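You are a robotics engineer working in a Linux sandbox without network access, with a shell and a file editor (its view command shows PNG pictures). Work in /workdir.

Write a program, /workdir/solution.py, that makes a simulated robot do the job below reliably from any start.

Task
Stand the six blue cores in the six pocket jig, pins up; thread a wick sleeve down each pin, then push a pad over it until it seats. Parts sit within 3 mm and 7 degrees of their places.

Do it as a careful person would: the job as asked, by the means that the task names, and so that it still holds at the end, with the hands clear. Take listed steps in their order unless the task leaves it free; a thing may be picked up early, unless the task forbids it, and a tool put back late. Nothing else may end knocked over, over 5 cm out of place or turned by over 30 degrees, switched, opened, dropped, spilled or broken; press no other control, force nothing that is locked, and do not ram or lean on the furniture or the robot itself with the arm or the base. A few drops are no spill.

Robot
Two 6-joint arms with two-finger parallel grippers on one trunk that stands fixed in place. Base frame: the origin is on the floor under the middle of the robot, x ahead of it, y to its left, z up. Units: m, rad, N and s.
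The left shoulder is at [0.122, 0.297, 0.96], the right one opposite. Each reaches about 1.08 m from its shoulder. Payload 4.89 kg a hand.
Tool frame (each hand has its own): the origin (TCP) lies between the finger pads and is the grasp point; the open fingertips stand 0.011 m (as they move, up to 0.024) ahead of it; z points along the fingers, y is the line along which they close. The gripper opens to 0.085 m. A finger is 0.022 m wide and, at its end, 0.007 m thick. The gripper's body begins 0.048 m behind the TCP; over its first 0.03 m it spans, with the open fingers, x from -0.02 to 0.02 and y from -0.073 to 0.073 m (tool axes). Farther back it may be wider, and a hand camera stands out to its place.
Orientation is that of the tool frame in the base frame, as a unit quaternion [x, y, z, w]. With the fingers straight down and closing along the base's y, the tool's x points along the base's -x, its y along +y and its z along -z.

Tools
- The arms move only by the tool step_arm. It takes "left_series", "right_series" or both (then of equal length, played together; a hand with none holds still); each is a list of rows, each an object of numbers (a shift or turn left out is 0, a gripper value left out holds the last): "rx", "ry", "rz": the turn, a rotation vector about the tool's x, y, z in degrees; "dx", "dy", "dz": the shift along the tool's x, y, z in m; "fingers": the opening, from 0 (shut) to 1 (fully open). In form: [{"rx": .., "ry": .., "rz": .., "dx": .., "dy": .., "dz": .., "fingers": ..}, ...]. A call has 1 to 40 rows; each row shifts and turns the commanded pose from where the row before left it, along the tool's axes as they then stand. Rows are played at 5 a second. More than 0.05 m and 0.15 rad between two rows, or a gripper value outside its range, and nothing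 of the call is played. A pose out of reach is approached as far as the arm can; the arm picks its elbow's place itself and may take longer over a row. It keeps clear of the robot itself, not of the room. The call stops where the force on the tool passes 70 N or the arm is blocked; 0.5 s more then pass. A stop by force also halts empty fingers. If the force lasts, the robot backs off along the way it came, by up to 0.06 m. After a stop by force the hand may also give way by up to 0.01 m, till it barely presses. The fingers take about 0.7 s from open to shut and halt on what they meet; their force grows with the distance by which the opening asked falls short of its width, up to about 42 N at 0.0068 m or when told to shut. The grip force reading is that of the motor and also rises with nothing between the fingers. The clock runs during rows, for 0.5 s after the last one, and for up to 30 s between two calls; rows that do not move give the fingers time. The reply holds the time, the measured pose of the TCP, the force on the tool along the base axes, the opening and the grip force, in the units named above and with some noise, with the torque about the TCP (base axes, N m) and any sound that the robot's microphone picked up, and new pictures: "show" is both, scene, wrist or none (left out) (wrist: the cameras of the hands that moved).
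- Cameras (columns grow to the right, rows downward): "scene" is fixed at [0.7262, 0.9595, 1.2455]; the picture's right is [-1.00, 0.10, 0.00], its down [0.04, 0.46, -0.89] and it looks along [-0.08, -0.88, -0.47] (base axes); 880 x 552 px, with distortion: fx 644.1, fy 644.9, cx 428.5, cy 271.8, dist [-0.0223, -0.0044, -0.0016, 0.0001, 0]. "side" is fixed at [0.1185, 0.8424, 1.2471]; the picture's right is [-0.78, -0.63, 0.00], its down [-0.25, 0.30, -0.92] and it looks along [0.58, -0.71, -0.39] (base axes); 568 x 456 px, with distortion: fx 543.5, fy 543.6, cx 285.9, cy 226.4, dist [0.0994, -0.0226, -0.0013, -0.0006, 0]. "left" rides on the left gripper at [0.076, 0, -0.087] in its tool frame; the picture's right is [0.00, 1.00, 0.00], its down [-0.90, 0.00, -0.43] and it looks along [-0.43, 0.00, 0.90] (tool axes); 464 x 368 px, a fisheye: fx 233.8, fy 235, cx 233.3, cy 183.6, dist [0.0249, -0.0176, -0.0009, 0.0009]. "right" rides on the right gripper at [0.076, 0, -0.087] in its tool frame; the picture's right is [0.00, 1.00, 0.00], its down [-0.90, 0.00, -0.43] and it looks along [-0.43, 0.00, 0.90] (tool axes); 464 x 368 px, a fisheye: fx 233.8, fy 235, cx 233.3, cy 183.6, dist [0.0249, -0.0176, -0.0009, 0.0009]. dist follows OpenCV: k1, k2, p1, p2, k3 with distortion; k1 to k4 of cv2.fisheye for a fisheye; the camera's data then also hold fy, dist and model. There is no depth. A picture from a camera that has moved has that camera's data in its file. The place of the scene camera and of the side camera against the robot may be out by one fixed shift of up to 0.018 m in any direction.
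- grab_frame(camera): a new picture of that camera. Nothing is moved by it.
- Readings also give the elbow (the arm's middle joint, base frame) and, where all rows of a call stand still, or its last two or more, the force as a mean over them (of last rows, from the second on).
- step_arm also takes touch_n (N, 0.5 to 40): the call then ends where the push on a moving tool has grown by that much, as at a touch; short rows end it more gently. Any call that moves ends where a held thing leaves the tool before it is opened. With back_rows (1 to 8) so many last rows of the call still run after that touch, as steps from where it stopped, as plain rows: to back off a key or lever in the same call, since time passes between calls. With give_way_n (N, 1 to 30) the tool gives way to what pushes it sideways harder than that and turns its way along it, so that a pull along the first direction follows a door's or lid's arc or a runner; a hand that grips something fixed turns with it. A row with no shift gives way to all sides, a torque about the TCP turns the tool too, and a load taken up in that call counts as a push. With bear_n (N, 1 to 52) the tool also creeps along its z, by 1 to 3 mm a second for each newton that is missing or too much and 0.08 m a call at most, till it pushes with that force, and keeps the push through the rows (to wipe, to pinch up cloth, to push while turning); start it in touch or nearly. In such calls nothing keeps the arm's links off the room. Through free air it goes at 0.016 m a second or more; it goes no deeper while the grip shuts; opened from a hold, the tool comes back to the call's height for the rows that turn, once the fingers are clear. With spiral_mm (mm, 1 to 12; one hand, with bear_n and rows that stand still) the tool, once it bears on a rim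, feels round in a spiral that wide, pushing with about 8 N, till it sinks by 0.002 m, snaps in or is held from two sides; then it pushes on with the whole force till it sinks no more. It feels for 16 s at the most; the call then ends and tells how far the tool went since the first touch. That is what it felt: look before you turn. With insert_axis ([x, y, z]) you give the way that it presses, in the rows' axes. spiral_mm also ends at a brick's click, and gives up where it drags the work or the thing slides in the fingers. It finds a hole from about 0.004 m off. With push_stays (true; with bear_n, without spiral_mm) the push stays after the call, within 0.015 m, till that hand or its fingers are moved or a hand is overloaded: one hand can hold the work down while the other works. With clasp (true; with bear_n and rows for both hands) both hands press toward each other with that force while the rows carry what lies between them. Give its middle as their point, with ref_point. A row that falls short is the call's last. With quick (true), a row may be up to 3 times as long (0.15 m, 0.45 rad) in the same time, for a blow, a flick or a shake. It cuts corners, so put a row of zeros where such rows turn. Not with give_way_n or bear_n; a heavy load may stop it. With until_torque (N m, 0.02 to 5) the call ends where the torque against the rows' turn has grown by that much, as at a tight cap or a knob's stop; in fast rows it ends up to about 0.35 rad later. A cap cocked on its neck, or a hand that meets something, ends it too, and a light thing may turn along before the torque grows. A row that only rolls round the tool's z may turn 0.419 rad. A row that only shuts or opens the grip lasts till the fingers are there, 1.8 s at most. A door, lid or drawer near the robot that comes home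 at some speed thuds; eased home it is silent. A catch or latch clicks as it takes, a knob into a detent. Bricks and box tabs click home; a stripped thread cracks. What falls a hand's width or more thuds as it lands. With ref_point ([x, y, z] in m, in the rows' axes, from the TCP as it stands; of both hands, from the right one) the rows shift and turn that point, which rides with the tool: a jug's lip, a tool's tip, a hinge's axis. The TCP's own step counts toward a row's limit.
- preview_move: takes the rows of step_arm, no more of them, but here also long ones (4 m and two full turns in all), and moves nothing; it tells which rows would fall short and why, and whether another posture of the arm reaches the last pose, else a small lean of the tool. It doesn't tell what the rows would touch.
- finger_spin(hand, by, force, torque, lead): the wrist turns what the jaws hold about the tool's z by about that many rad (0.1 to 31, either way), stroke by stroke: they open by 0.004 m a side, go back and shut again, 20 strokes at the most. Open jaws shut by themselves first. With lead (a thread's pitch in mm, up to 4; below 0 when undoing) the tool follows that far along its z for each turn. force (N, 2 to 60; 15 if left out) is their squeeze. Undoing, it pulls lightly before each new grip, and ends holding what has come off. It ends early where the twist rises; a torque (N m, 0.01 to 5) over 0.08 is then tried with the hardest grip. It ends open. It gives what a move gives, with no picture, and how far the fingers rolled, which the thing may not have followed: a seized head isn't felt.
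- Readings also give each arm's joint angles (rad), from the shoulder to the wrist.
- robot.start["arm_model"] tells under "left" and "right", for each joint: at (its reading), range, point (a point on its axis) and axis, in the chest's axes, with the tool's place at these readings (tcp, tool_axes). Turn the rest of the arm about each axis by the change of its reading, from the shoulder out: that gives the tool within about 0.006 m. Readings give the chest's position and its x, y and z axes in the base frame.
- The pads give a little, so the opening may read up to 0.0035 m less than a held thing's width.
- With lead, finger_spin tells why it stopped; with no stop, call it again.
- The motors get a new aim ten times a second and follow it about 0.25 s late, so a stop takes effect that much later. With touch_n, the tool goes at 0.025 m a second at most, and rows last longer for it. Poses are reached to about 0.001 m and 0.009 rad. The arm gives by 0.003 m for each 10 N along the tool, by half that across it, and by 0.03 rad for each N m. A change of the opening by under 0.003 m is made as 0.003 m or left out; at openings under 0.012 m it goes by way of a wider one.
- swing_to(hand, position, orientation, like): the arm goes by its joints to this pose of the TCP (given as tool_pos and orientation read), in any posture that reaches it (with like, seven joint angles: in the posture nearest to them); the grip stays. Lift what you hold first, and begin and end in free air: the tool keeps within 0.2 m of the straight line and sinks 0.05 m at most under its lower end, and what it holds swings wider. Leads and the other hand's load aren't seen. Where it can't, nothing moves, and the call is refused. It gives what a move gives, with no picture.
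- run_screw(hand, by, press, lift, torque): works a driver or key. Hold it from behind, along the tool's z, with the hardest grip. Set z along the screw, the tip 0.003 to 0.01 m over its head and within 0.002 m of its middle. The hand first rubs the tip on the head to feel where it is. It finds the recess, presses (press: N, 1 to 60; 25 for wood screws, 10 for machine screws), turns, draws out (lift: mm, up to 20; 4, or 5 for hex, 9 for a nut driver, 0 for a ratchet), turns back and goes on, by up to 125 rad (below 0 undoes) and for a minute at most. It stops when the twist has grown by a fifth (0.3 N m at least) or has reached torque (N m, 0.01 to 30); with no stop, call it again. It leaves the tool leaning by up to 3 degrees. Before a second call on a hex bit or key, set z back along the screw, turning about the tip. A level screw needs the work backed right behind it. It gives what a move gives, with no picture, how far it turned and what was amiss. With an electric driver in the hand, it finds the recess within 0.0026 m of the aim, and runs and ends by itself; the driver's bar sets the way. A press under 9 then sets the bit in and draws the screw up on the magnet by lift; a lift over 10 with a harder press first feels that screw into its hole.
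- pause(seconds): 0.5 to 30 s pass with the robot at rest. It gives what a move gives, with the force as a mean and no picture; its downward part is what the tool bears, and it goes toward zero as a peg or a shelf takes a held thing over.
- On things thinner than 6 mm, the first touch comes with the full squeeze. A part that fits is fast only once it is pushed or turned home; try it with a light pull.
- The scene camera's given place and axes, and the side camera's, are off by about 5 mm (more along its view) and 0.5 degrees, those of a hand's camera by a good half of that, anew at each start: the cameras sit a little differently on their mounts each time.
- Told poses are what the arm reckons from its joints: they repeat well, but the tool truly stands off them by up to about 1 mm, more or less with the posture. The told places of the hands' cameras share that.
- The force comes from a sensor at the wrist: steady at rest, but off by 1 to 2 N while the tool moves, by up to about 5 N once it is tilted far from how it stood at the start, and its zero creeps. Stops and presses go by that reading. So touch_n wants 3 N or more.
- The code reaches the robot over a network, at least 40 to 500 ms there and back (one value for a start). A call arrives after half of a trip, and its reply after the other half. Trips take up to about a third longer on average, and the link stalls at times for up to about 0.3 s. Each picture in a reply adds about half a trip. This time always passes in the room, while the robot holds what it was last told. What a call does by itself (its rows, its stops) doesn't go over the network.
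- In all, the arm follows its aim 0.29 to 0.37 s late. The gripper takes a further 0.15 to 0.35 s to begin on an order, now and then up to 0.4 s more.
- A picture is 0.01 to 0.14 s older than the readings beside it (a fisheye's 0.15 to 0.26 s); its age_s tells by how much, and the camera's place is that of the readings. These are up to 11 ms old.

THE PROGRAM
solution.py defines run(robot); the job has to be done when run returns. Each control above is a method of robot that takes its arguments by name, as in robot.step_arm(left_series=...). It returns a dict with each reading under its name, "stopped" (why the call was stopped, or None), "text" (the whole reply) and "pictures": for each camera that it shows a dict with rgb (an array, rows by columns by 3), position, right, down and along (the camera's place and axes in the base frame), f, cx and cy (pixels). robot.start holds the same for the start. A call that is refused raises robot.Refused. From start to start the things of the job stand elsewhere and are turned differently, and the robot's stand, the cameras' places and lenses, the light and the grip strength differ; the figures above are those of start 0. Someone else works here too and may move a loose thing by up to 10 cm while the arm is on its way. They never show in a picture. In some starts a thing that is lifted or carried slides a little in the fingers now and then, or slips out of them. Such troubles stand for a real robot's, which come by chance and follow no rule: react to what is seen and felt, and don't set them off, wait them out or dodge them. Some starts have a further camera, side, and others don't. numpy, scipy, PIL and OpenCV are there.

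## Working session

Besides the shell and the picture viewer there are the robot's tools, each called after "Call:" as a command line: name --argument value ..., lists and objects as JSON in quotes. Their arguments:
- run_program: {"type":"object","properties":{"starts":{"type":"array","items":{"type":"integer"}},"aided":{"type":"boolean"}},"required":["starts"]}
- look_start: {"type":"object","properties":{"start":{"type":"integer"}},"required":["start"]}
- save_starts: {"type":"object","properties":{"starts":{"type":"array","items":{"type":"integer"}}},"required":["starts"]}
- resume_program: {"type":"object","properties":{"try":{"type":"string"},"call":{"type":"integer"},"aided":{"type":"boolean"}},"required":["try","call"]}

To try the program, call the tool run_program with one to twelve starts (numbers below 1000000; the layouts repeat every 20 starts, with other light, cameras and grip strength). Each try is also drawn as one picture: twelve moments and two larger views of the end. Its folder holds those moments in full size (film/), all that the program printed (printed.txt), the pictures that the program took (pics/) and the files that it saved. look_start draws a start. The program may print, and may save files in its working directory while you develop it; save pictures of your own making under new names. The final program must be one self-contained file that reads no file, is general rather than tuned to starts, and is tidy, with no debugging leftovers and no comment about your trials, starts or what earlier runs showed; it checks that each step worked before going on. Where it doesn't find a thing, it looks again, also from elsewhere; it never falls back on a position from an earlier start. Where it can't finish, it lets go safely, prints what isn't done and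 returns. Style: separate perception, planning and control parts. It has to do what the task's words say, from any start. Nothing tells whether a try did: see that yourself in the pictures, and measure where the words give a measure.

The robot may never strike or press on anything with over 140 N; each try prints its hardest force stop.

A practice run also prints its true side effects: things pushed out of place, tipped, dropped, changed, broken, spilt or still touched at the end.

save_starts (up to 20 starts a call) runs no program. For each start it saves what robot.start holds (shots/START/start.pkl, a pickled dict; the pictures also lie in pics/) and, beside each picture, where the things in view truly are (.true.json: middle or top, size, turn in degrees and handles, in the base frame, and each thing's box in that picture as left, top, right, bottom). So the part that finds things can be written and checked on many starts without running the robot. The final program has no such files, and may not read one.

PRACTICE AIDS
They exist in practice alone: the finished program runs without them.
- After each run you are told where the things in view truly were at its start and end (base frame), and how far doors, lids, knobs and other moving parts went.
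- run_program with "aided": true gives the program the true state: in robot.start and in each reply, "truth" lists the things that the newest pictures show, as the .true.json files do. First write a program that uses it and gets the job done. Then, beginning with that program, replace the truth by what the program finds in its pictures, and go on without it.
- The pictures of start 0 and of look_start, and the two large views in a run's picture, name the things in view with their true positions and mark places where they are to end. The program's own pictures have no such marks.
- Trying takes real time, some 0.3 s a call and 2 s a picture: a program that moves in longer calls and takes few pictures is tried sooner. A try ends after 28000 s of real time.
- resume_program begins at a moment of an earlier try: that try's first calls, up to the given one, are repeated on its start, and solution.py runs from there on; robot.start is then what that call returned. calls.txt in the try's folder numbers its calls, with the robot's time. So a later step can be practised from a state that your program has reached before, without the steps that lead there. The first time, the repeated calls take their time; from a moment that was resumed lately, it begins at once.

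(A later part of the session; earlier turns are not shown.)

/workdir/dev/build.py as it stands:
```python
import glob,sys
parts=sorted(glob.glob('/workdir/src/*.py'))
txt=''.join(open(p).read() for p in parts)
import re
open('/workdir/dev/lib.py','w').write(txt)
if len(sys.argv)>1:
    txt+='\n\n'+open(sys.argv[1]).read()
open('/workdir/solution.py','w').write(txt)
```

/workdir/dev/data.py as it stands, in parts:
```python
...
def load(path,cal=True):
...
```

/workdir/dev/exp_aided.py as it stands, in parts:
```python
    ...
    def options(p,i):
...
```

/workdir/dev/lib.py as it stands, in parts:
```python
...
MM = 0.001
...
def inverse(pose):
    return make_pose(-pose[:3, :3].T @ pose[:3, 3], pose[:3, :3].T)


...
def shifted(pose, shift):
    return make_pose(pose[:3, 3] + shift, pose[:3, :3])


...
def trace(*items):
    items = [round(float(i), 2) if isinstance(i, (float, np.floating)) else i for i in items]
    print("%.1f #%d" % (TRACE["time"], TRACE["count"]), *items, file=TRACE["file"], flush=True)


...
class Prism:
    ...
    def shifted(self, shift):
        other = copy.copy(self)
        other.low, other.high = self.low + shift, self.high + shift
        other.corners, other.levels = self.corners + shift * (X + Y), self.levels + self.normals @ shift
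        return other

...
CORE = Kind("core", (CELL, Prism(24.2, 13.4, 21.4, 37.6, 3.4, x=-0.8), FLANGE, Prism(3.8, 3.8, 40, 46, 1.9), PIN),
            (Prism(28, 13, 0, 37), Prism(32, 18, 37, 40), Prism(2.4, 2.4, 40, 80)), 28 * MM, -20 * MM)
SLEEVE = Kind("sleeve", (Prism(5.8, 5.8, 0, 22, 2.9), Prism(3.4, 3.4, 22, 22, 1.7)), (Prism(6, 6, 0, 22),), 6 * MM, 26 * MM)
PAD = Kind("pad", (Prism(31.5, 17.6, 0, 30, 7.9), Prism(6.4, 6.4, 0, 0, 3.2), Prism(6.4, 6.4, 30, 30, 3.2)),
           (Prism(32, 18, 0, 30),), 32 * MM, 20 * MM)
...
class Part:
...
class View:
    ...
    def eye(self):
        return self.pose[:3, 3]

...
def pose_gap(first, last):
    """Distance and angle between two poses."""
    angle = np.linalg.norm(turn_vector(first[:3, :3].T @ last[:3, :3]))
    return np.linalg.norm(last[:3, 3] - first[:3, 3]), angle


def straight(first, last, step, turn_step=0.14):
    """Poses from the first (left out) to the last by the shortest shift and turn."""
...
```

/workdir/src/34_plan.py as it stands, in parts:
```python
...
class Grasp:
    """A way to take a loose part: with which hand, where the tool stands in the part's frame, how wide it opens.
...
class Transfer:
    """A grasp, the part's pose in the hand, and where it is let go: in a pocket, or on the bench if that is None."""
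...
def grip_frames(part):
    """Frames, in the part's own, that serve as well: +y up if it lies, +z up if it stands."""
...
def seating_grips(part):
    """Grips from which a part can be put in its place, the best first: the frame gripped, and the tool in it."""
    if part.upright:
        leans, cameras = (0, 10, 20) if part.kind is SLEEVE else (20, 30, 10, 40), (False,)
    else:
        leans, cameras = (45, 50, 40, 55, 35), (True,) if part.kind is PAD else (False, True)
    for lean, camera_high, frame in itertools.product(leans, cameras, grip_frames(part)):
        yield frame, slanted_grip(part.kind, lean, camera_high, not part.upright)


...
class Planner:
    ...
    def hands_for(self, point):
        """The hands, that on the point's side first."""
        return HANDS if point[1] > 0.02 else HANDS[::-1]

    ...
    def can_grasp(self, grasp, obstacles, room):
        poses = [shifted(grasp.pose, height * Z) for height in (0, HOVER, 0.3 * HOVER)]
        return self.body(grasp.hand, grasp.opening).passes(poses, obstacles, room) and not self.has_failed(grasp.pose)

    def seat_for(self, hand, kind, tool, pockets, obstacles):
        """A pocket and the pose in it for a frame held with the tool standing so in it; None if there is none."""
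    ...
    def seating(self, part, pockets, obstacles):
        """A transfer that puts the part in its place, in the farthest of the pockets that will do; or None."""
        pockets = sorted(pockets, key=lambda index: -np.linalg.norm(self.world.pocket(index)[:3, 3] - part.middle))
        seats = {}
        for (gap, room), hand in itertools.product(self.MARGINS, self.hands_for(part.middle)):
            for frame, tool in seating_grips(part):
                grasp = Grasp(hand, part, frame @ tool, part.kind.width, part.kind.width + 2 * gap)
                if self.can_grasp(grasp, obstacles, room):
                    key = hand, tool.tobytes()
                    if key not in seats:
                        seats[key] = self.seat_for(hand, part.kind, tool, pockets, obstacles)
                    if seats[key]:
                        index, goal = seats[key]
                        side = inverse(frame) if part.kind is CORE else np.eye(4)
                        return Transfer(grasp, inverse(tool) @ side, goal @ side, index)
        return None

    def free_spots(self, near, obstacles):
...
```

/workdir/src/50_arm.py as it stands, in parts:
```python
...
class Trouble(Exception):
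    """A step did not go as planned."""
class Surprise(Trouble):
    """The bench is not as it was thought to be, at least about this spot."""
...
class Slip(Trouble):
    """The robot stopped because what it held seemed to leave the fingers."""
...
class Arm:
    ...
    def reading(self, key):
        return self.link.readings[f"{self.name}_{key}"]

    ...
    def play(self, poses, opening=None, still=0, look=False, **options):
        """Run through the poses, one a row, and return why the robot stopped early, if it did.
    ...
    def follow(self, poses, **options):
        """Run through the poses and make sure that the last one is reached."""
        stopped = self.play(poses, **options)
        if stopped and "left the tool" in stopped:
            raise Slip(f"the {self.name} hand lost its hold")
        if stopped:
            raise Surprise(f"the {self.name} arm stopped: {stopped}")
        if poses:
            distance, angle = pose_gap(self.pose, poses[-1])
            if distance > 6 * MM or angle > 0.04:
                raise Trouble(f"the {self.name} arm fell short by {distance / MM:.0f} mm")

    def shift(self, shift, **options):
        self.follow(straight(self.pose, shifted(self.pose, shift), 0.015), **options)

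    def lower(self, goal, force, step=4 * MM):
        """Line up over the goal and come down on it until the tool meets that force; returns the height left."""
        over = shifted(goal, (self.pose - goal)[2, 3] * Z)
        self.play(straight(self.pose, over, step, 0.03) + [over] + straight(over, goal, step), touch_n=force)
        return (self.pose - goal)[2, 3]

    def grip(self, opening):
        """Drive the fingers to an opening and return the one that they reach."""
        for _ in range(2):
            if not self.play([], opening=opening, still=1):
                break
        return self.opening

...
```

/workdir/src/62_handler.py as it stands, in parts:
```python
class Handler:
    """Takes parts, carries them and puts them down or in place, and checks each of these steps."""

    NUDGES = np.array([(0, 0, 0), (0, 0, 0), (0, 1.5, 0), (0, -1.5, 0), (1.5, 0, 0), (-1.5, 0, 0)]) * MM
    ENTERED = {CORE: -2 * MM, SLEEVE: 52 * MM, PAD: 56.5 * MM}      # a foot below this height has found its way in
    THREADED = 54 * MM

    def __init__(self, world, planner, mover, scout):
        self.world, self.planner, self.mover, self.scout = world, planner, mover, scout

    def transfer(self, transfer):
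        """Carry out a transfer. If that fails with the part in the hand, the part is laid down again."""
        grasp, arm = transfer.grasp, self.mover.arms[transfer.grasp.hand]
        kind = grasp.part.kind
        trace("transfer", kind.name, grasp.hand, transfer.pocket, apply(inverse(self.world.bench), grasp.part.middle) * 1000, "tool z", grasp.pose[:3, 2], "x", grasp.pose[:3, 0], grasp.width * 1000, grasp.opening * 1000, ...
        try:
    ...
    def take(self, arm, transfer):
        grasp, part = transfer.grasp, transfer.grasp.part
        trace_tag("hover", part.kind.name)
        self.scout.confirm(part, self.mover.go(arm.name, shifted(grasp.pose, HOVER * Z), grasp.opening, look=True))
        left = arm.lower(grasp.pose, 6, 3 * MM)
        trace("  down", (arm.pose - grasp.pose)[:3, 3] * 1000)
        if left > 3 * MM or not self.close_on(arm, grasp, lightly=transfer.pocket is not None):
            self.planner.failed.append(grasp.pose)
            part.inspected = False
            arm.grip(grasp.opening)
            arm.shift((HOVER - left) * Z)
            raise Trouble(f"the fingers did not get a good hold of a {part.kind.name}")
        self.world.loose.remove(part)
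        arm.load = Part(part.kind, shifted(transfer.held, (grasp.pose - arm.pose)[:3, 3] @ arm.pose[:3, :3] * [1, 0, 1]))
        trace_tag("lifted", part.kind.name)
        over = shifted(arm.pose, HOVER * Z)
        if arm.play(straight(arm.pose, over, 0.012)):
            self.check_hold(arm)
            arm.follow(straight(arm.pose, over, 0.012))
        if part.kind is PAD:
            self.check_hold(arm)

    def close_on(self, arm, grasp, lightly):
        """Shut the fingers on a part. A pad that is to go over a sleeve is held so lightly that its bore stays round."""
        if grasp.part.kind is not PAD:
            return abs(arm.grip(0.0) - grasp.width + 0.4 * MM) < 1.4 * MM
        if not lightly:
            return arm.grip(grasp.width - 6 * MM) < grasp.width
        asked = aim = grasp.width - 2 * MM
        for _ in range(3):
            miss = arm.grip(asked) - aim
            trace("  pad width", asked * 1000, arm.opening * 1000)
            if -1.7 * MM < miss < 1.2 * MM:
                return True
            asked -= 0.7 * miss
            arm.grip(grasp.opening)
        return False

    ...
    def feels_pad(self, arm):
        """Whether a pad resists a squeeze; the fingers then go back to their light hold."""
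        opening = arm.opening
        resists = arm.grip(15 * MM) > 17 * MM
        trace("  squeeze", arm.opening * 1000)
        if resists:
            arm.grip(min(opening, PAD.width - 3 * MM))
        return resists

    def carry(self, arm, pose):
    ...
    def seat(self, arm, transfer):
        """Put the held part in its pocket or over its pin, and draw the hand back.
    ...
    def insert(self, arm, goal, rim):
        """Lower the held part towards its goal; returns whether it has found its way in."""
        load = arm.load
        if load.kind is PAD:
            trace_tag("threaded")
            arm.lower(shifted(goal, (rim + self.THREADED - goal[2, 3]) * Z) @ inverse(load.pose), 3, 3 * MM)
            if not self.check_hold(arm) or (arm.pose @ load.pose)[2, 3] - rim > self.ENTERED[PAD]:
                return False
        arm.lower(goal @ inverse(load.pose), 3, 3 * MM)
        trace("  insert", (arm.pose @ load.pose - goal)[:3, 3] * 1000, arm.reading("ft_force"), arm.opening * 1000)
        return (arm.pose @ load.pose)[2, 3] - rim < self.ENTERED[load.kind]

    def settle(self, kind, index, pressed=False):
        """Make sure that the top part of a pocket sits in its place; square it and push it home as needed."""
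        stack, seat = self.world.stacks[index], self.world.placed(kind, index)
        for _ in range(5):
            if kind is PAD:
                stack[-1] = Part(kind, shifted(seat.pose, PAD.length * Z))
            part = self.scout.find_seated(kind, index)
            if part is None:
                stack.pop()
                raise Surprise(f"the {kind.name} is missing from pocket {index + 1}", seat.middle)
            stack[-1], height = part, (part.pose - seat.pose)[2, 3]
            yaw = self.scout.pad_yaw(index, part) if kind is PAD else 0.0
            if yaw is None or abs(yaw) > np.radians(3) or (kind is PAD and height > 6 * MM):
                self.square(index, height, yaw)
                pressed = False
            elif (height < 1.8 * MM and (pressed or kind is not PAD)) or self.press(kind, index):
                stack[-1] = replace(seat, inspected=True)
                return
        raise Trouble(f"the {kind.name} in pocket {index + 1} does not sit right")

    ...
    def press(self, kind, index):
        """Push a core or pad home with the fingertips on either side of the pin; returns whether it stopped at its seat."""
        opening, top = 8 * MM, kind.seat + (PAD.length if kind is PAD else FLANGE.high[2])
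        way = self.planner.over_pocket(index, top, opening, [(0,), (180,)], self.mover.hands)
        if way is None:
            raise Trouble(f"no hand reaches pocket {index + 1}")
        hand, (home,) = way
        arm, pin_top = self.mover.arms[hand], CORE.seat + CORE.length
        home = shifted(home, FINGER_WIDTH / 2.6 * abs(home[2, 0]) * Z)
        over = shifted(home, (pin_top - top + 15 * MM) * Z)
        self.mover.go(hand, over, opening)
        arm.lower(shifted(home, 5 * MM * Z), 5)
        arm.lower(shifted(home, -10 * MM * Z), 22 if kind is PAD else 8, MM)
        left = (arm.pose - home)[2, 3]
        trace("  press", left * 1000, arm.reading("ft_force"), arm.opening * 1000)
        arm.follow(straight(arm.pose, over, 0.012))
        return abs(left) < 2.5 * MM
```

```bash
cd /workdir && kill -- -$(cat /tmp/bash_jobs.1000/809d20492fa4/pid); python3 - <<'E'
def sub(p,a,b):
    s=open(p).read(); assert s.count(a)==1,(p,a,s.count(a)); open(p,'w').write(s.replace(a,b))
p='src/34_plan.py'
sub(p,"""        leans, cameras = (0, 10, 20) if part.kind is SLEEVE else (20, 30, 10, 40), (False,)
    else:
        leans, cameras = (45, 50, 40, 55, 35), (True,) if part.kind is PAD else (False, True)
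    for lean, camera_high, frame in itertools.product(leans, cameras, grip_frames(part)):
""","""        leans = (0, 10, 20) if part.kind is SLEEVE else (20, 30, 10, 40)
    else:
        leans = (45, 50, 40, 55, 35)
    cameras = (False,) if part.upright and part.kind is SLEEVE else (False, True)
    for lean, camera_high, frame in itertools.product(leans, cameras, grip_frames(part)):
""")
sub(p,"""        seats = {}
        for (gap, room), hand in itertools.product(self.MARGINS, self.hands_for(part.middle)):
            for frame, tool in seating_grips(part):
                grasp = Grasp(hand, part, frame @ tool, part.kind.width, part.kind.width + 2 * gap)
                if self.can_grasp(grasp, obstacles, room):
                    key = hand, tool.tobytes()
                    if key not in seats:
                        seats[key] = self.seat_for(hand, part.kind, tool, pockets, obstacles)
                    if seats[key]:
                        index, goal = seats[key]
                        side = inverse(frame) if part.kind is CORE else np.eye(4)
                        return Transfer(grasp, inverse(tool) @ side, goal @ side, index)
        return None
""","""        options, seats = list(itertools.product(self.MARGINS, self.hands_for(part.middle), seating_grips(part))), {}
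        if part.kind is PAD:      # a pad creeps in its light hold, and only a camera over it sees by how much
            options.sort(key=lambda option: option[-1][1][2, 0] < 0)
        for (gap, room), hand, (frame, tool) in options:
            grasp, key = Grasp(hand, part, frame @ tool, part.kind.width, part.kind.width + 2 * gap), (hand, tool.tobytes())
            if seats.get(key, True) and self.can_grasp(grasp, obstacles, room):
                seats[key] = self.seat_for(hand, part.kind, tool, pockets, obstacles)
                if seats[key]:
                    index, goal = seats[key]
                    side = inverse(frame) if part.kind is CORE else np.eye(4)
                    return Transfer(grasp, inverse(tool) @ side, goal @ side, index)
        return None
""")
p='src/50_arm.py'
sub(p,'''        """Run through the poses and make sure that the last one is reached."""
        stopped = self.play(poses, **options)
        if stopped and "left the tool" in stopped:
            raise Slip(f"the {self.name} hand lost its hold")
        if stopped:
            raise Surprise(f"the {self.name} arm stopped: {stopped}")
        if poses:
            distance, angle = pose_gap(self.pose, poses[-1])
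            if distance > 6 * MM or angle > 0.04:
                raise Trouble(f"the {self.name} arm fell short by {distance / MM:.0f} mm")
''','''        """Run through the poses and make sure that the last one is reached."""
        goal = poses[-1] if poses else self.pose
        for _ in range(2):
            stopped = self.play(poses, **options)
            if stopped and "left the tool" in stopped:
                raise Slip(f"the {self.name} hand lost its hold")
            if stopped:
                raise Surprise(f"the {self.name} arm stopped: {stopped}")
            distance, angle = pose_gap(self.pose, goal)
            if distance < 6 * MM and angle < 0.04:
                return
            trace("  short", distance * 1000, angle)
            poses = straight(self.pose, goal, 0.01)
        raise Trouble(f"the {self.name} arm fell short by {distance / MM:.0f} mm")
''')
p='src/62_handler.py'
sub(p,"self.close_on(arm, grasp, lightly=transfer.pocket is not None)","self.close_on(arm, grasp)")
sub(p,'''    def close_on(self, arm, grasp, lightly):
        """Shut the fingers on a part. A pad that is to go over a sleeve is held so lightly that its bore stays round."""
''','''    def close_on(self, arm, grasp):
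        """Shut the fingers on a part. A pad is held so lightly that its bore stays round."""
''')
sub(p,'''        if not lightly:
            return arm.grip(grasp.width - 6 * MM) < grasp.width
''','')
sub(p,'''        """Whether a pad resists a squeeze; the fingers then go back to their light hold."""
        opening = arm.opening
        resists = arm.grip(15 * MM) > 17 * MM
        trace("  squeeze", arm.opening * 1000)
        if resists:
            arm.grip(min(opening, PAD.width - 3 * MM))
        return resists
''','''        """Whether a pad bears on the fingers, at least once they have closed a little more."""
        if arm.reading("gripper_force") < self.FELT:
            arm.grip(PAD.width - 6 * MM)
            trace("  squeeze", arm.opening * 1000, arm.reading("gripper_force"))
        return arm.reading("gripper_force") > self.FELT
''')
sub(p,"""    THREADED = 54 * MM
""","""    THREADED = 54 * MM
    FELT = 0.35        # N of grip force
""")
sub(p,"""        arm.lower(goal @ inverse(load.pose), 3, 3 * MM)
        trace("  insert",""","""        arm.lower(goal @ inverse(load.pose), 8 if load.kind is CORE else 3, 3 * MM)
        trace("  insert",""")
sub(p,"""            stack[-1], height = part, (part.pose - seat.pose)[2, 3]
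""","""            height = (part.pose - seat.pose)[2, 3]
            stack[-1] = Part(kind, shifted(seat.pose, height * Z))
""")
sub(p,"""        arm.lower(shifted(home, -10 * MM * Z), 22 if kind is PAD else 8, MM)
""","""        arm.lower(shifted(home, -18 * MM * Z), 16 if kind is PAD else 8, MM)
""")
E
python3 dev/build.py dev/exp_job.py; (timeout 300 python3 dev/t_plan.py 0 > /tmp/a.txt & timeout 300 python3 dev/t_plan.py 9 > /tmp/b.txt; wait); cat /tmp/a.txt /tmp/b.txt | cut -c1-400
```

```text
0 0.84 early[-196.   13.]:('r', 32, array([0., 0., 0.]), array([ 0., -0., -1.]), np.float64(5.0), array([-290.,   70.])) | l0:45h! l1:45! l2:45h l3:45 l4:50! l5:45 | l0:0 l1:0 l5:0 l4:0 l3:0 l2:0 | r4:45h r3:45h r2:45h r1:45h r0:45h rS:90 l5:45  7s
9 0.89 early[-190.  -15.]:('r', 30, array([0., 0., 0.]), array([ 0.28, -0.2 , -0.94]), np.float64(5.0), array([-350.,   70.])) early[ 35. -95.]:('l', 30, array([0., 0., 0.]), array([ 0.16, -0.3 , -0.94]), np.float64(5.0), array([-30.,  90.])) | l0:45h!! l1:55! l2:45h l5:55 lS:90h l3:40h lS:90 l4:45 | l2:0 l3:0 l5:0 l4:0 l0:10 l1:10 | l0:45h r4:45h r3:45h r2:45h r1:45h rS:80h l5:45  7s
```

Call:
run_program --starts '[0,9,8,13,25,22,3,6,11,14]' --aided true

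```text
start 0: the program ran to its end; ended at 1226 s after 369 calls; force stops 0; side effects: none; picture: runs/018_start0/film.png
truly, at the start (base frame, m): blue core middle [0.725, 0.467, 0.773], turned 110.0 degrees; long wick sleeve middle [0.71, 0.253, 0.776], turned -83.0 degrees; blue core middle [0.741, 0.413, 0.773], turned 106.0 degrees; long wick sleeve middle [0.714, 0.219, 0.776], turned -83.0 degrees; blue core middle [0.756, 0.359, 0.773], turned 100.0 degrees; long wick sleeve middle [0.718, 0.186, 0.776], turned -83.0 degrees; blue core middle [0.816, 0.493, 0.773], turned -75.0 degrees; long wick sleeve middle [0.721, 0.152, 0.776], turned -83.0 degrees; blue core middle [0.832, 0.439, 0.773], turned -80.0 degrees; long wick sleeve middle [0.725, 0.118, 0.776], turned -83.0 degrees; blue core middle [0.847, 0.385, 0.773], turned -72.0 degrees; long wick sleeve middle [0.729, 0.084, 0.776], turned -83.0 degrees; bored pad middle [0.751, 0.014, 0.769], turned -89.0 degrees; bored pad middle [0.681, -0.107, 0.769], turned -91.0 degrees; bored pad middle [0.76, -0.051, 0.769], turned 137.0 degrees; bored pad middle [0.801, -0.196, 0.769], turned 148.0 degrees
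truly, at the end (base frame, m): blue core middle [0.84, 0.088, 0.806], turned 90.0 degrees; long wick sleeve middle [0.84, 0.039, 0.823], turned -74.0 degrees; blue core middle [0.84, 0.184, 0.806], turned 90.0 degrees; long wick sleeve middle [0.84, 0.088, 0.823], turned -79.0 degrees; blue core middle [0.84, 0.28, 0.806], turned 90.0 degrees; long wick sleeve middle [0.84, 0.28, 0.823], turned -78.0 degrees; blue core middle [0.84, 0.039, 0.806], turned 90.0 degrees; long wick sleeve middle [0.84, 0.232, 0.823], turned -80.0 degrees; blue core middle [0.84, 0.136, 0.806], turned 90.0 degrees; long wick sleeve middle [0.84, 0.184, 0.823], turned -74.0 degrees; blue core middle [0.84, 0.232, 0.806], turned 90.0 degrees; long wick sleeve middle [0.841, 0.136, 0.823], turned -83.0 degrees; bored pad middle [0.84, 0.232, 0.822], turned 89.0 degrees; bored pad middle [0.84, 0.088, 0.822], turned 89.0 degrees; bored pad middle [0.84, 0.136, 0.822], turned -92.0 degrees; bored pad middle [0.84, 0.28, 0.822], turned 90.0 degrees
Setback: a pad seems to have moved.
Setback: a pad is not where it was seen.
Setback: a pad has slipped out of the right hand.
All six cores stand in the jig, each with its sleeve and pad.

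start 9: the program ran to its end; ended at 1281 s after 368 calls; force stops 0; side effects: none; picture: runs/018_start9/film.png
truly, at the start (base frame, m): blue core middle [0.813, 0.47, 0.773], turned 103.0 degrees; long wick sleeve middle [0.776, 0.253, 0.776], turned -108.0 degrees; blue core middle [0.822, 0.415, 0.773], turned 99.0 degrees; long wick sleeve middle [0.765, 0.221, 0.776], turned -108.0 degrees; blue core middle [0.83, 0.36, 0.773], turned 92.0 degrees; long wick sleeve middle [0.755, 0.188, 0.776], turned -108.0 degrees; blue core middle [0.907, 0.485, 0.773], turned -83.0 degrees; long wick sleeve middle [0.745, 0.156, 0.776], turned -108.0 degrees; blue core middle [0.915, 0.429, 0.773], turned -88.0 degrees; long wick sleeve middle [0.735, 0.123, 0.776], turned -108.0 degrees; blue core middle [0.924, 0.374, 0.773], turned -79.0 degrees; long wick sleeve middle [0.724, 0.091, 0.776], turned -108.0 degrees; bored pad middle [0.705, -0.115, 0.769], turned 50.0 degrees; bored pad middle [0.805, -0.14, 0.769], turned -100.0 degrees; bored pad middle [0.769, 0.005, 0.769], turned 83.0 degrees; bored pad middle [0.984, 0.146, 0.769], turned 118.0 degrees
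truly, at the end (base frame, m): blue core middle [0.89, 0.182, 0.806], turned 89.0 degrees; blue core middle [0.89, 0.038, 0.806], turned 90.0 degrees; long wick sleeve middle [0.89, 0.134, 0.823], turned -108.0 degrees; blue core middle [0.89, 0.23, 0.806], turned 90.0 degrees; blue core middle [0.89, 0.134, 0.806], turned 90.0 degrees; blue core middle [0.89, -0.01, 0.806], turned 90.0 degrees; blue core middle [0.89, 0.086, 0.806], turned 90.0 degrees; bored pad middle [0.89, 0.134, 0.822], turned -90.0 degrees; bored pad middle [0.89, 0.086, 0.822], turned 92.0 degrees; bored pad middle [0.89, 0.182, 0.822], turned -89.0 degrees; bored pad middle [0.89, -0.01, 0.822], turned 91.0 degrees; bored pad middle [0.89, 0.23, 0.822], turned -90.0 degrees; bored pad middle [0.89, 0.038, 0.822], turned 89.0 degrees
All six cores stand in the jig, each with its sleeve and pad.

start 8: the program ran to its end; ended at 1801 s after 477 calls; force stops 0; side effects: none; picture: runs/018_start8/film.png
truly, at the start (base frame, m): blue core middle [0.663, 0.424, 0.773], turned 94.0 degrees; blue core middle [0.663, 0.368, 0.773], turned 90.0 degrees; blue core middle [0.662, 0.312, 0.773], turned 83.0 degrees; blue core middle [0.758, 0.423, 0.773], turned -92.0 degrees; blue core middle [0.757, 0.367, 0.773], turned -97.0 degrees; long wick sleeve middle [0.595, -0.026, 0.776], turned -93.0 degrees; blue core middle [0.757, 0.311, 0.773], turned -88.0 degrees; long wick sleeve middle [0.593, -0.06, 0.776], turned -93.0 degrees; bored pad middle [0.615, -0.164, 0.769], turned -167.0 degrees; bored pad middle [0.613, -0.293, 0.769], turned -6.0 degrees; bored pad middle [0.533, 0.092, 0.769], turned 163.0 degrees; bored pad middle [0.726, -0.119, 0.769], turned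 16.0 degrees; bored pad middle [0.525, -0.217, 0.769], turned -116.0 degrees; bored pad middle [0.534, 0.035, 0.769], turned 119.0 degrees; sample stand middle [0.695, -0.204, 0.806], turned -90.0 degrees; shallow core tray middle [0.71, 0.367, 0.767], turned -91.0 degrees
truly, at the end (base frame, m): blue core middle [0.69, -0.06, 0.806], turned 90.0 degrees; blue core middle [0.69, 0.036, 0.806], turned 90.0 degrees; long wick sleeve middle [0.69, 0.18, 0.823], turned -97.0 degrees; blue core middle [0.69, 0.132, 0.806], turned 90.0 degrees; long wick sleeve middle [0.69, 0.132, 0.823], turned -86.0 degrees; blue core middle [0.69, -0.012, 0.806], turned 90.0 degrees; blue core middle [0.69, 0.084, 0.806], turned 90.0 degrees; blue core middle [0.69, 0.18, 0.806], turned 90.0 degrees; long wick sleeve middle [0.69, -0.012, 0.823], turned -93.0 degrees; bored pad middle [0.69, 0.18, 0.822], turned 90.0 degrees; bored pad middle [0.69, 0.036, 0.822], turned 90.0 degrees; bored pad middle [0.69, -0.06, 0.822], turned 87.0 degrees; bored pad middle [0.726, -0.119, 0.769], turned 16.0 degrees; bored pad middle [0.69, 0.084, 0.822], turned -90.0 degrees; bored pad middle [0.69, 0.132, 0.822], turned -90.0 degrees; emergency stop middle [0.783, -0.475, 0.843], slid to -0.0 (shut 0.0, open 0.009)
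truly, parts that move: emergency stop slides from 0 (shut) to 9 (open) mm: -0 at the start, -0 to -0 on the way, -0 at the end; tester power switch turns from 0 (shut) to 90 (open) degrees: 90 at the start, 90 to 90 on the way, 90 at the end; counter zero key slides from 0 (shut) to 5 (open) mm: -0 at the start, -0 to -0 on the way, -0 at the end; top right parts cabinet drawer slides from 0 (shut) to 125 (open) mm: 0 at the start, 0 to 0 on the way, 0 at the end; top second parts cabinet drawer slides from 0 (shut) to 125 (open) mm: 0 at the start, 0 to 0 on the way, 0 at the end; top third parts cabinet drawer slides from 0 (shut) to 125 (open) mm: 0 at the start, 0 to 0 on the way, 0 at the end; top left parts cabinet drawer slides from 0 (shut) to 125 (open) mm: 0 at the start, 0 to 0 on the way, 0 at the end; middle left parts cabinet drawer slides from 0 (shut) to 125 (open) mm: 0 at the start, 0 to 0 on the way, 0 at the end
Setback: a core seems to have moved.
Setback: a core is not where it was seen.
Setback: no pad is within reach.
Setback: no pad is within reach.
Setback: no pad is within reach.
Setback: no pad is within reach.
Setback: no pad is within reach.
Setback: no pad is within reach.
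Setback: no pad is within reach.
Setback: no pad is within reach.
Setback: no pad is within reach.
Setback: no pad is within reach.
Setback: no pad is within reach.
Setback: no pad is within reach.
Setback: no pad is within reach.
Setback: no pad is within reach.
Not done: pocket 2 has no pad.

start 13: the program ran to its end; ended at 2802 s after 737 calls; force stops 0; side effects: none; picture: runs/018_start13/film.png
truly, at the start (base frame, m): blue core middle [0.739, 0.418, 0.773], turned 83.0 degrees; long wick sleeve middle [0.77, 0.159, 0.776], turned -99.0 degrees; blue core middle [0.727, 0.364, 0.773], turned 79.0 degrees; long wick sleeve middle [0.764, 0.125, 0.776], turned -99.0 degrees; blue core middle [0.716, 0.309, 0.773], turned 72.0 degrees; long wick sleeve middle [0.759, 0.092, 0.776], turned -99.0 degrees; blue core middle [0.831, 0.4, 0.773], turned -103.0 degrees; long wick sleeve middle [0.754, 0.058, 0.776], turned -99.0 degrees; blue core middle [0.82, 0.345, 0.773], turned -108.0 degrees; long wick sleeve middle [0.749, 0.024, 0.776], turned -99.0 degrees; blue core middle [0.809, 0.29, 0.773], turned -99.0 degrees; long wick sleeve middle [0.744, -0.009, 0.776], turned -99.0 degrees; bored pad middle [0.927, 0.091, 0.769], turned 178.0 degrees; bored pad middle [0.746, -0.096, 0.769], turned 40.0 degrees; bored pad middle [0.751, -0.165, 0.769], turned -124.0 degrees; bored pad middle [0.687, -0.099, 0.769], turned -96.0 degrees
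truly, at the end (base frame, m): blue core middle [0.84, -0.06, 0.806], turned 90.0 degrees; blue core middle [0.84, 0.036, 0.806], turned 88.0 degrees; blue core middle [0.84, 0.132, 0.806], turned 90.0 degrees; blue core middle [0.84, -0.012, 0.806], turned 90.0 degrees; blue core middle [0.84, 0.084, 0.806], turned 88.0 degrees; blue core middle [0.84, 0.18, 0.806], turned 90.0 degrees; bored pad middle [0.84, 0.084, 0.822], turned 92.0 degrees; bored pad middle [0.84, 0.18, 0.822], turned -91.0 degrees; bored pad middle [0.84, 0.036, 0.822], turned 92.0 degrees; bored pad middle [0.84, 0.132, 0.822], turned -89.0 degrees; bored pad middle [0.84, -0.012, 0.822], turned 90.0 degrees; bored pad middle [0.84, -0.06, 0.822], turned -92.0 degrees
Setback: a sleeve has slipped out of the left hand.
Setback: no sleeve is within reach.
Setback: a sleeve is not where it was seen.
Setback: no sleeve is within reach.
Setback: a sleeve is not where it was seen.
Setback: a sleeve is not where it was seen.
Setback: a sleeve is not where it was seen.
Setback: no sleeve is within reach.
Setback: a sleeve is not where it was seen.
Setback: no sleeve is within reach.
Setback: a sleeve is not where it was seen.
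Setback: no sleeve is within reach.
Setback: a sleeve is not where it was seen.
Setback: no sleeve is within reach.
Setback: a sleeve is not where it was seen.
Setback: the pad is missing from pocket 1.
Setback: the pad is missing from pocket 3.
Setback: no sleeve is within reach.
Setback: a sleeve is not where it was seen.
All six cores stand in the jig, each with its sleeve and pad.

start 25: the program ran to its end; ended at 1224 s after 360 calls; force stops 0; side effects: none; picture: runs/018_start25/film.png
truly, at the start (base frame, m): blue core middle [0.744, 0.408, 0.773], turned 97.0 degrees; long wick sleeve middle [0.691, 0.122, 0.776], turned -101.0 degrees; blue core middle [0.746, 0.352, 0.773], turned 92.0 degrees; long wick sleeve middle [0.685, 0.089, 0.776], turned -101.0 degrees; blue core middle [0.748, 0.296, 0.773], turned 86.0 degrees; long wick sleeve middle [0.679, 0.056, 0.776], turned -101.0 degrees; blue core middle [0.838, 0.411, 0.773], turned -89.0 degrees; long wick sleeve middle [0.672, 0.022, 0.776], turned -101.0 degrees; blue core middle [0.841, 0.355, 0.773], turned -94.0 degrees; long wick sleeve middle [0.666, -0.011, 0.776], turned -101.0 degrees; blue core middle [0.843, 0.3, 0.773], turned -86.0 degrees; long wick sleeve middle [0.66, -0.045, 0.776], turned -101.0 degrees; bored pad middle [0.642, -0.282, 0.769], turned -46.0 degrees; bored pad middle [0.589, -0.199, 0.769], turned -103.0 degrees; bored pad middle [0.787, -0.383, 0.769], turned -115.0 degrees; bored pad middle [0.719, -0.261, 0.769], turned -85.0 degrees
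truly, at the end (base frame, m): blue core middle [0.79, -0.06, 0.806], turned 90.0 degrees; blue core middle [0.79, 0.036, 0.806], turned 90.0 degrees; long wick sleeve middle [0.79, -0.012, 0.823], turned -122.0 degrees; blue core middle [0.79, 0.131, 0.806], turned 90.0 degrees; long wick sleeve middle [0.79, 0.179, 0.823], turned -106.0 degrees; blue core middle [0.79, 0.179, 0.806], turned 90.0 degrees; long wick sleeve middle [0.79, 0.132, 0.823], turned -96.0 degrees; blue core middle [0.79, -0.012, 0.806], turned 90.0 degrees; long wick sleeve middle [0.79, 0.084, 0.823], turned -103.0 degrees; blue core middle [0.79, 0.084, 0.806], turned 90.0 degrees; long wick sleeve middle [0.79, 0.036, 0.823], turned -108.0 degrees; bored pad middle [0.79, 0.036, 0.822], turned -90.0 degrees; bored pad middle [0.79, 0.131, 0.822], turned 88.0 degrees; bored pad middle [0.79, -0.012, 0.822], turned 91.0 degrees; bored pad middle [0.79, 0.084, 0.822], turned 89.0 degrees; bored pad middle [0.79, -0.06, 0.822], turned 89.0 degrees
Setback: a sleeve has slipped out of the right hand.
All six cores stand in the jig, each with its sleeve and pad.

start 22: the program ran to its end; ended at 1110 s after 326 calls; force stops 0; side effects: none; picture: runs/018_start22/film.png
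truly, at the start (base frame, m): blue core middle [0.612, 0.421, 0.773], turned 100.0 degrees; blue core middle [0.617, 0.365, 0.773], turned 96.0 degrees; blue core middle [0.623, 0.309, 0.773], turned 89.0 degrees; blue core middle [0.706, 0.43, 0.773], turned -86.0 degrees; blue core middle [0.712, 0.374, 0.773], turned -91.0 degrees; blue core middle [0.717, 0.318, 0.773], turned -82.0 degrees; bored pad middle [0.672, -0.381, 0.769], turned -167.0 degrees; bored pad middle [0.623, 0.188, 0.769], turned 167.0 degrees; bored pad middle [0.591, 0.131, 0.769], turned 52.0 degrees; bored pad middle [0.679, 0.192, 0.769], turned -48.0 degrees; bored pad middle [0.865, 0.072, 0.769], turned 136.0 degrees; bored pad middle [0.572, -0.229, 0.769], turned 51.0 degrees; wick holder middle [0.668, -0.035, 0.766], turned -85.0 degrees; shallow core tray middle [0.664, 0.369, 0.767], turned -85.0 degrees; sample stand middle [0.745, -0.204, 0.806], turned -90.0 degrees; belt start key middle [0.84, -0.272, 0.825], slid to -0.0 (shut 0.0, open 0.005)
truly, at the end (base frame, m): blue core middle [0.74, -0.013, 0.806], turned 90.0 degrees; blue core middle [0.74, 0.084, 0.806], turned 90.0 degrees; blue core middle [0.74, 0.18, 0.806], turned 91.0 degrees; long wick sleeve middle [0.74, 0.084, 0.823], turned -91.0 degrees; blue core middle [0.74, -0.061, 0.806], turned 90.0 degrees; blue core middle [0.74, 0.036, 0.806], turned 90.0 degrees; blue core middle [0.74, 0.132, 0.806], turned 90.0 degrees; bored pad middle [0.74, 0.084, 0.822], turned -90.0 degrees; bored pad middle [0.74, -0.013, 0.822], turned 92.0 degrees; bored pad middle [0.74, 0.036, 0.822], turned -89.0 degrees; bored pad middle [0.74, -0.061, 0.822], turned 88.0 degrees; bored pad middle [0.74, 0.132, 0.822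], turned 90.0 degrees; bored pad middle [0.74, 0.18, 0.822], turned 90.0 degrees; shallow core tray middle [0.664, 0.369, 0.767], turned -85.0 degrees
truly, parts that move: belt start key slides from 0 (shut) to 5 (open) mm: -0 at the start, -0 to -0 on the way, -0 at the end; top left parts cabinet drawer slides from 0 (shut) to 125 (open) mm: 0 at the start, 0 to 0 on the way, 0 at the end; middle third parts cabinet drawer slides from 0 (shut) to 125 (open) mm: 0 at the start, 0 to 0 on the way, 0 at the end; top third parts cabinet drawer slides from 0 (shut) to 125 (open) mm: 0 at the start, 0 to 0 on the way, 0 at the end; belt stop key slides from 0 (shut) to 5 (open) mm: -0 at the start, -0 to -0 on the way, -0 at the end; counter zero key slides from 0 (shut) to 5 (open) mm: -0 at the start, -0 to -0 on the way, -0 at the end; emergency stop slides from 0 (shut) to 9 (open) mm: -0 at the start, -0 to -0 on the way, -0 at the end; middle right parts cabinet drawer slides from 0 (shut) to 125 (open) mm: 0 at the start, 0 to 0 on the way, 0 at the end
All six cores stand in the jig, each with its sleeve and pad.

start 3: the program ran to its end; ended at 1243 s after 364 calls; force stops 0; side effects: none; picture: runs/018_start3/film.png
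truly, at the start (base frame, m): blue core middle [0.72, 0.518, 0.773], turned 104.0 degrees; long wick sleeve middle [0.653, 0.245, 0.776], turned -100.0 degrees; blue core middle [0.73, 0.463, 0.773], turned 100.0 degrees; long wick sleeve middle [0.647, 0.212, 0.776], turned -100.0 degrees; blue core middle [0.739, 0.408, 0.773], turned 94.0 degrees; long wick sleeve middle [0.641, 0.178, 0.776], turned -100.0 degrees; blue core middle [0.814, 0.534, 0.773], turned -82.0 degrees; long wick sleeve middle [0.636, 0.145, 0.776], turned -100.0 degrees; blue core middle [0.823, 0.479, 0.773], turned -87.0 degrees; long wick sleeve middle [0.63, 0.111, 0.776], turned -100.0 degrees; blue core middle [0.833, 0.424, 0.773], turned -78.0 degrees; long wick sleeve middle [0.624, 0.078, 0.776], turned -100.0 degrees; bored pad middle [0.651, -0.028, 0.769], turned 19.0 degrees; bored pad middle [0.717, -0.057, 0.769], turned 109.0 degrees; bored pad middle [0.812, -0.24, 0.769], turned -150.0 degrees; bored pad middle [0.877, 0.187, 0.769], turned -5.0 degrees
truly, at the end (base frame, m): blue core middle [0.79, 0.04, 0.806], turned 90.0 degrees; blue core middle [0.79, 0.135, 0.806], turned 90.0 degrees; blue core middle [0.79, 0.183, 0.806], turned 90.0 degrees; blue core middle [0.79, 0.231, 0.806], turned 90.0 degrees; blue core middle [0.79, 0.088, 0.806], turned 90.0 degrees; blue core middle [0.79, 0.28, 0.806], turned 90.0 degrees; bored pad middle [0.79, 0.28, 0.822], turned 89.0 degrees; bored pad middle [0.79, 0.231, 0.822], turned -90.0 degrees; bored pad middle [0.79, 0.135, 0.822], turned -93.0 degrees; bored pad middle [0.79, 0.04, 0.822], turned -90.0 degrees; bored pad middle [0.79, 0.088, 0.822], turned -91.0 degrees; bored pad middle [0.79, 0.183, 0.822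], turned 92.0 degrees
All six cores stand in the jig, each with its sleeve and pad.

start 6: the program ran to its end; ended at 1464 s after 422 calls; force stops 0; side effects: none; picture: runs/018_start6/film.png
truly, at the start (base frame, m): blue core middle [0.871, 0.412, 0.773], turned 90.0 degrees; blue core middle [0.867, 0.357, 0.773], turned 86.0 degrees; blue core middle [0.863, 0.301, 0.773], turned 79.0 degrees; blue core middle [0.966, 0.405, 0.773], turned -96.0 degrees; blue core middle [0.962, 0.35, 0.773], turned -101.0 degrees; blue core middle [0.957, 0.294, 0.773], turned -92.0 degrees; bored pad middle [0.834, 0.076, 0.769], turned -136.0 degrees; bored pad middle [0.716, 0.112, 0.769], turned -93.0 degrees; bored pad middle [0.87, -0.345, 0.769], turned -131.0 degrees; bored pad middle [0.704, -0.092, 0.769], turned 159.0 degrees; bored pad middle [0.766, -0.11, 0.769], turned 118.0 degrees; bored pad middle [0.77, -0.366, 0.769], turned 94.0 degrees; wick holder middle [0.775, 0.06, 0.766], turned -90.0 degrees
truly, at the end (base frame, m): blue core middle [0.89, 0.084, 0.806], turned 90.0 degrees; blue core middle [0.89, 0.132, 0.806], turned 90.0 degrees; blue core middle [0.89, 0.179, 0.806], turned 90.0 degrees; blue core middle [0.89, -0.06, 0.806], turned 90.0 degrees; blue core middle [0.89, -0.012, 0.806], turned 90.0 degrees; blue core middle [0.89, 0.036, 0.806], turned 90.0 degrees; bored pad middle [0.89, -0.012, 0.822], turned 90.0 degrees; bored pad middle [0.89, -0.06, 0.822], turned 90.0 degrees; bored pad middle [0.89, 0.084, 0.822], turned 89.0 degrees; bored pad middle [0.89, 0.179, 0.822], turned 90.0 degrees; bored pad middle [0.89, 0.132, 0.822], turned -91.0 degrees; bored pad middle [0.89, 0.036, 0.822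], turned -88.0 degrees; reservoir pad middle [0.27, 0.731, 0.675], turned 20.0 degrees; top drawer tower drawer middle [0.2, 0.787, 0.729], slid to 0.0 (shut 0.0, open 0.304)
truly, parts that move: middle left parts cabinet drawer slides from 0 (shut) to 125 (open) mm: 0 at the start, 0 to 0 on the way, 0 at the end; middle second parts cabinet drawer slides from 0 (shut) to 125 (open) mm: 0 at the start, 0 to 0 on the way, 0 at the end; bottom left parts cabinet drawer slides from 0 (shut) to 125 (open) mm: 0 at the start, 0 to 0 on the way, 0 at the end; top left parts cabinet drawer slides from 0 (shut) to 125 (open) mm: 0 at the start, 0 to 0 on the way, 0 at the end; belt start key slides from 0 (shut) to 5 (open) mm: -0 at the start, -0 to -0 on the way, -0 at the end; bottom second parts cabinet drawer slides from 0 (shut) to 125 (open) mm: 0 at the start, 0 to 0 on the way, 0 at the end; middle right parts cabinet drawer slides from 0 (shut) to 125 (open) mm: 0 at the start, 0 to 0 on the way, 0 at the end; bottom right parts cabinet drawer slides from 0 (shut) to 125 (open) mm: 0 at the start, 0 to 0 on the way, 0 at the end
Setback: a core did not go into pocket 5.
Setback: no pad is within reach.
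Setback: a pad did not go into pocket 3.
All six cores stand in the jig, each with its sleeve and pad.

start 11: the program ran to its end; ended at 1032 s after 330 calls; force stops 0; side effects: none; picture: runs/018_start11/film.png
truly, at the start (base frame, m): blue core middle [0.705, 0.42, 0.773], turned 72.0 degrees; long wick sleeve middle [0.604, 0.102, 0.776], turned -89.0 degrees; blue core middle [0.684, 0.368, 0.773], turned 68.0 degrees; long wick sleeve middle [0.604, 0.068, 0.776], turned -89.0 degrees; blue core middle [0.662, 0.316, 0.773], turned 61.0 degrees; long wick sleeve middle [0.605, 0.034, 0.776], turned -89.0 degrees; blue core middle [0.793, 0.384, 0.773], turned -114.0 degrees; long wick sleeve middle [0.605, 0.0, 0.776], turned -89.0 degrees; blue core middle [0.771, 0.332, 0.773], turned -119.0 degrees; long wick sleeve middle [0.605, -0.034, 0.776], turned -89.0 degrees; blue core middle [0.75, 0.28, 0.773], turned -110.0 degrees; long wick sleeve middle [0.606, -0.068, 0.776], turned -89.0 degrees; bored pad middle [0.589, -0.127, 0.769], turned -93.0 degrees; bored pad middle [0.577, -0.253, 0.769], turned -53.0 degrees; bored pad middle [0.616, -0.188, 0.769], turned 120.0 degrees; bored pad middle [0.832, 0.065, 0.769], turned -126.0 degrees
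truly, at the end (base frame, m): blue core middle [0.69, -0.06, 0.806], turned 90.0 degrees; long wick sleeve middle [0.69, -0.06, 0.823], turned -90.0 degrees; blue core middle [0.69, 0.036, 0.806], turned 91.0 degrees; long wick sleeve middle [0.69, 0.18, 0.823], turned -94.0 degrees; blue core middle [0.69, 0.132, 0.806], turned 90.0 degrees; long wick sleeve middle [0.69, 0.131, 0.823], turned -90.0 degrees; blue core middle [0.69, -0.013, 0.806], turned 90.0 degrees; long wick sleeve middle [0.69, 0.084, 0.823], turned -88.0 degrees; blue core middle [0.69, 0.084, 0.806], turned 90.0 degrees; long wick sleeve middle [0.69, 0.036, 0.823], turned -87.0 degrees; blue core middle [0.69, 0.18, 0.806], turned 90.0 degrees; bored pad middle [0.69, 0.18, 0.822], turned 91.0 degrees; bored pad middle [0.69, 0.036, 0.822], turned 88.0 degrees; bored pad middle [0.69, 0.084, 0.822], turned -90.0 degrees; bored pad middle [0.69, -0.013, 0.822], turned 90.0 degrees; bored pad middle [0.69, -0.06, 0.822], turned 91.0 degrees
Setback: a pad seems to have moved.
Setback: a pad is not where it was seen.
All six cores stand in the jig, each with its sleeve and pad.

start 14: the program ran to its end; ended at 1331 s after 364 calls; force stops 0; side effects: none; picture: runs/018_start14/film.png
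truly, at the start (base frame, m): blue core middle [0.639, 0.535, 0.773], turned 97.0 degrees; blue core middle [0.641, 0.479, 0.773], turned 93.0 degrees; blue core middle [0.644, 0.423, 0.773], turned 87.0 degrees; blue core middle [0.733, 0.54, 0.773], turned -88.0 degrees; blue core middle [0.736, 0.484, 0.773], turned -93.0 degrees; blue core middle [0.739, 0.428, 0.773], turned -85.0 degrees; bored pad middle [0.758, -0.271, 0.769], turned 164.0 degrees; bored pad middle [0.683, -0.137, 0.769], turned -178.0 degrees; bored pad middle [0.579, -0.157, 0.769], turned -99.0 degrees; bored pad middle [0.63, 0.099, 0.769], turned 123.0 degrees; bored pad middle [0.64, 0.007, 0.769], turned -82.0 degrees; bored pad middle [0.697, 0.096, 0.771], turned 174.0 degrees; sample stand middle [0.745, -0.104, 0.806], turned -90.0 degrees; shallow core tray middle [0.689, 0.481, 0.767], turned -87.0 degrees; wick holder middle [0.606, 0.243, 0.766], turned -113.0 degrees; belt start key middle [0.84, -0.172, 0.825], slid to -0.0 (shut 0.0, open 0.005)
truly, at the end (base frame, m): blue core middle [0.74, 0.088, 0.806], turned 90.0 degrees; blue core middle [0.74, 0.184, 0.806], turned 90.0 degrees; long wick sleeve middle [0.74, 0.088, 0.823], turned -104.0 degrees; blue core middle [0.74, 0.232, 0.806], turned 90.0 degrees; blue core middle [0.74, 0.04, 0.806], turned 90.0 degrees; long wick sleeve middle [0.74, 0.28, 0.823], turned -116.0 degrees; blue core middle [0.74, 0.136, 0.806], turned 90.0 degrees; long wick sleeve middle [0.74, 0.232, 0.823], turned -122.0 degrees; blue core middle [0.74, 0.279, 0.806], turned 90.0 degrees; long wick sleeve middle [0.741, 0.184, 0.823], turned -96.0 degrees; bored pad middle [0.74, 0.088, 0.822], turned 90.0 degrees; bored pad middle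 [0.74, 0.232, 0.822], turned -91.0 degrees; bored pad middle [0.74, 0.184, 0.822], turned -88.0 degrees; bored pad middle [0.74, 0.04, 0.822], turned -90.0 degrees; bored pad middle [0.74, 0.279, 0.822], turned 90.0 degrees; bored pad middle [0.74, 0.136, 0.822], turned 91.0 degrees
truly, parts that move: belt start key slides from 0 (shut) to 5 (open) mm: -0 at the start, -0 to -0 on the way, -0 at the end; middle left parts cabinet drawer slides from 0 (shut) to 125 (open) mm: 0 at the start, 0 to 0 on the way, 0 at the end; bottom left parts cabinet drawer slides from 0 (shut) to 125 (open) mm: 0 at the start, 0 to 0 on the way, 0 at the end; middle second parts cabinet drawer slides from 0 (shut) to 125 (open) mm: 0 at the start, 0 to 0 on the way, 0 at the end; middle right parts cabinet drawer slides from 0 (shut) to 125 (open) mm: 0 at the start, 0 to 0 on the way, 0 at the end; top right parts cabinet drawer slides from 0 (shut) to 125 (open) mm: 0 at the start, 0 to 0 on the way, 0 at the end; middle third parts cabinet drawer slides from 0 (shut) to 125 (open) mm: 0 at the start, 0 to 0 on the way, 0 at the end; top third parts cabinet drawer slides from 0 (shut) to 125 (open) mm: 0 at the start, 0 to 0 on the way, 0 at the end
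Setback: a pad seems to have moved.
Setback: a pad seems to have moved.
Setback: a pad seems to have moved.
All six cores stand in the jig, each with its sleeve and pad.
```

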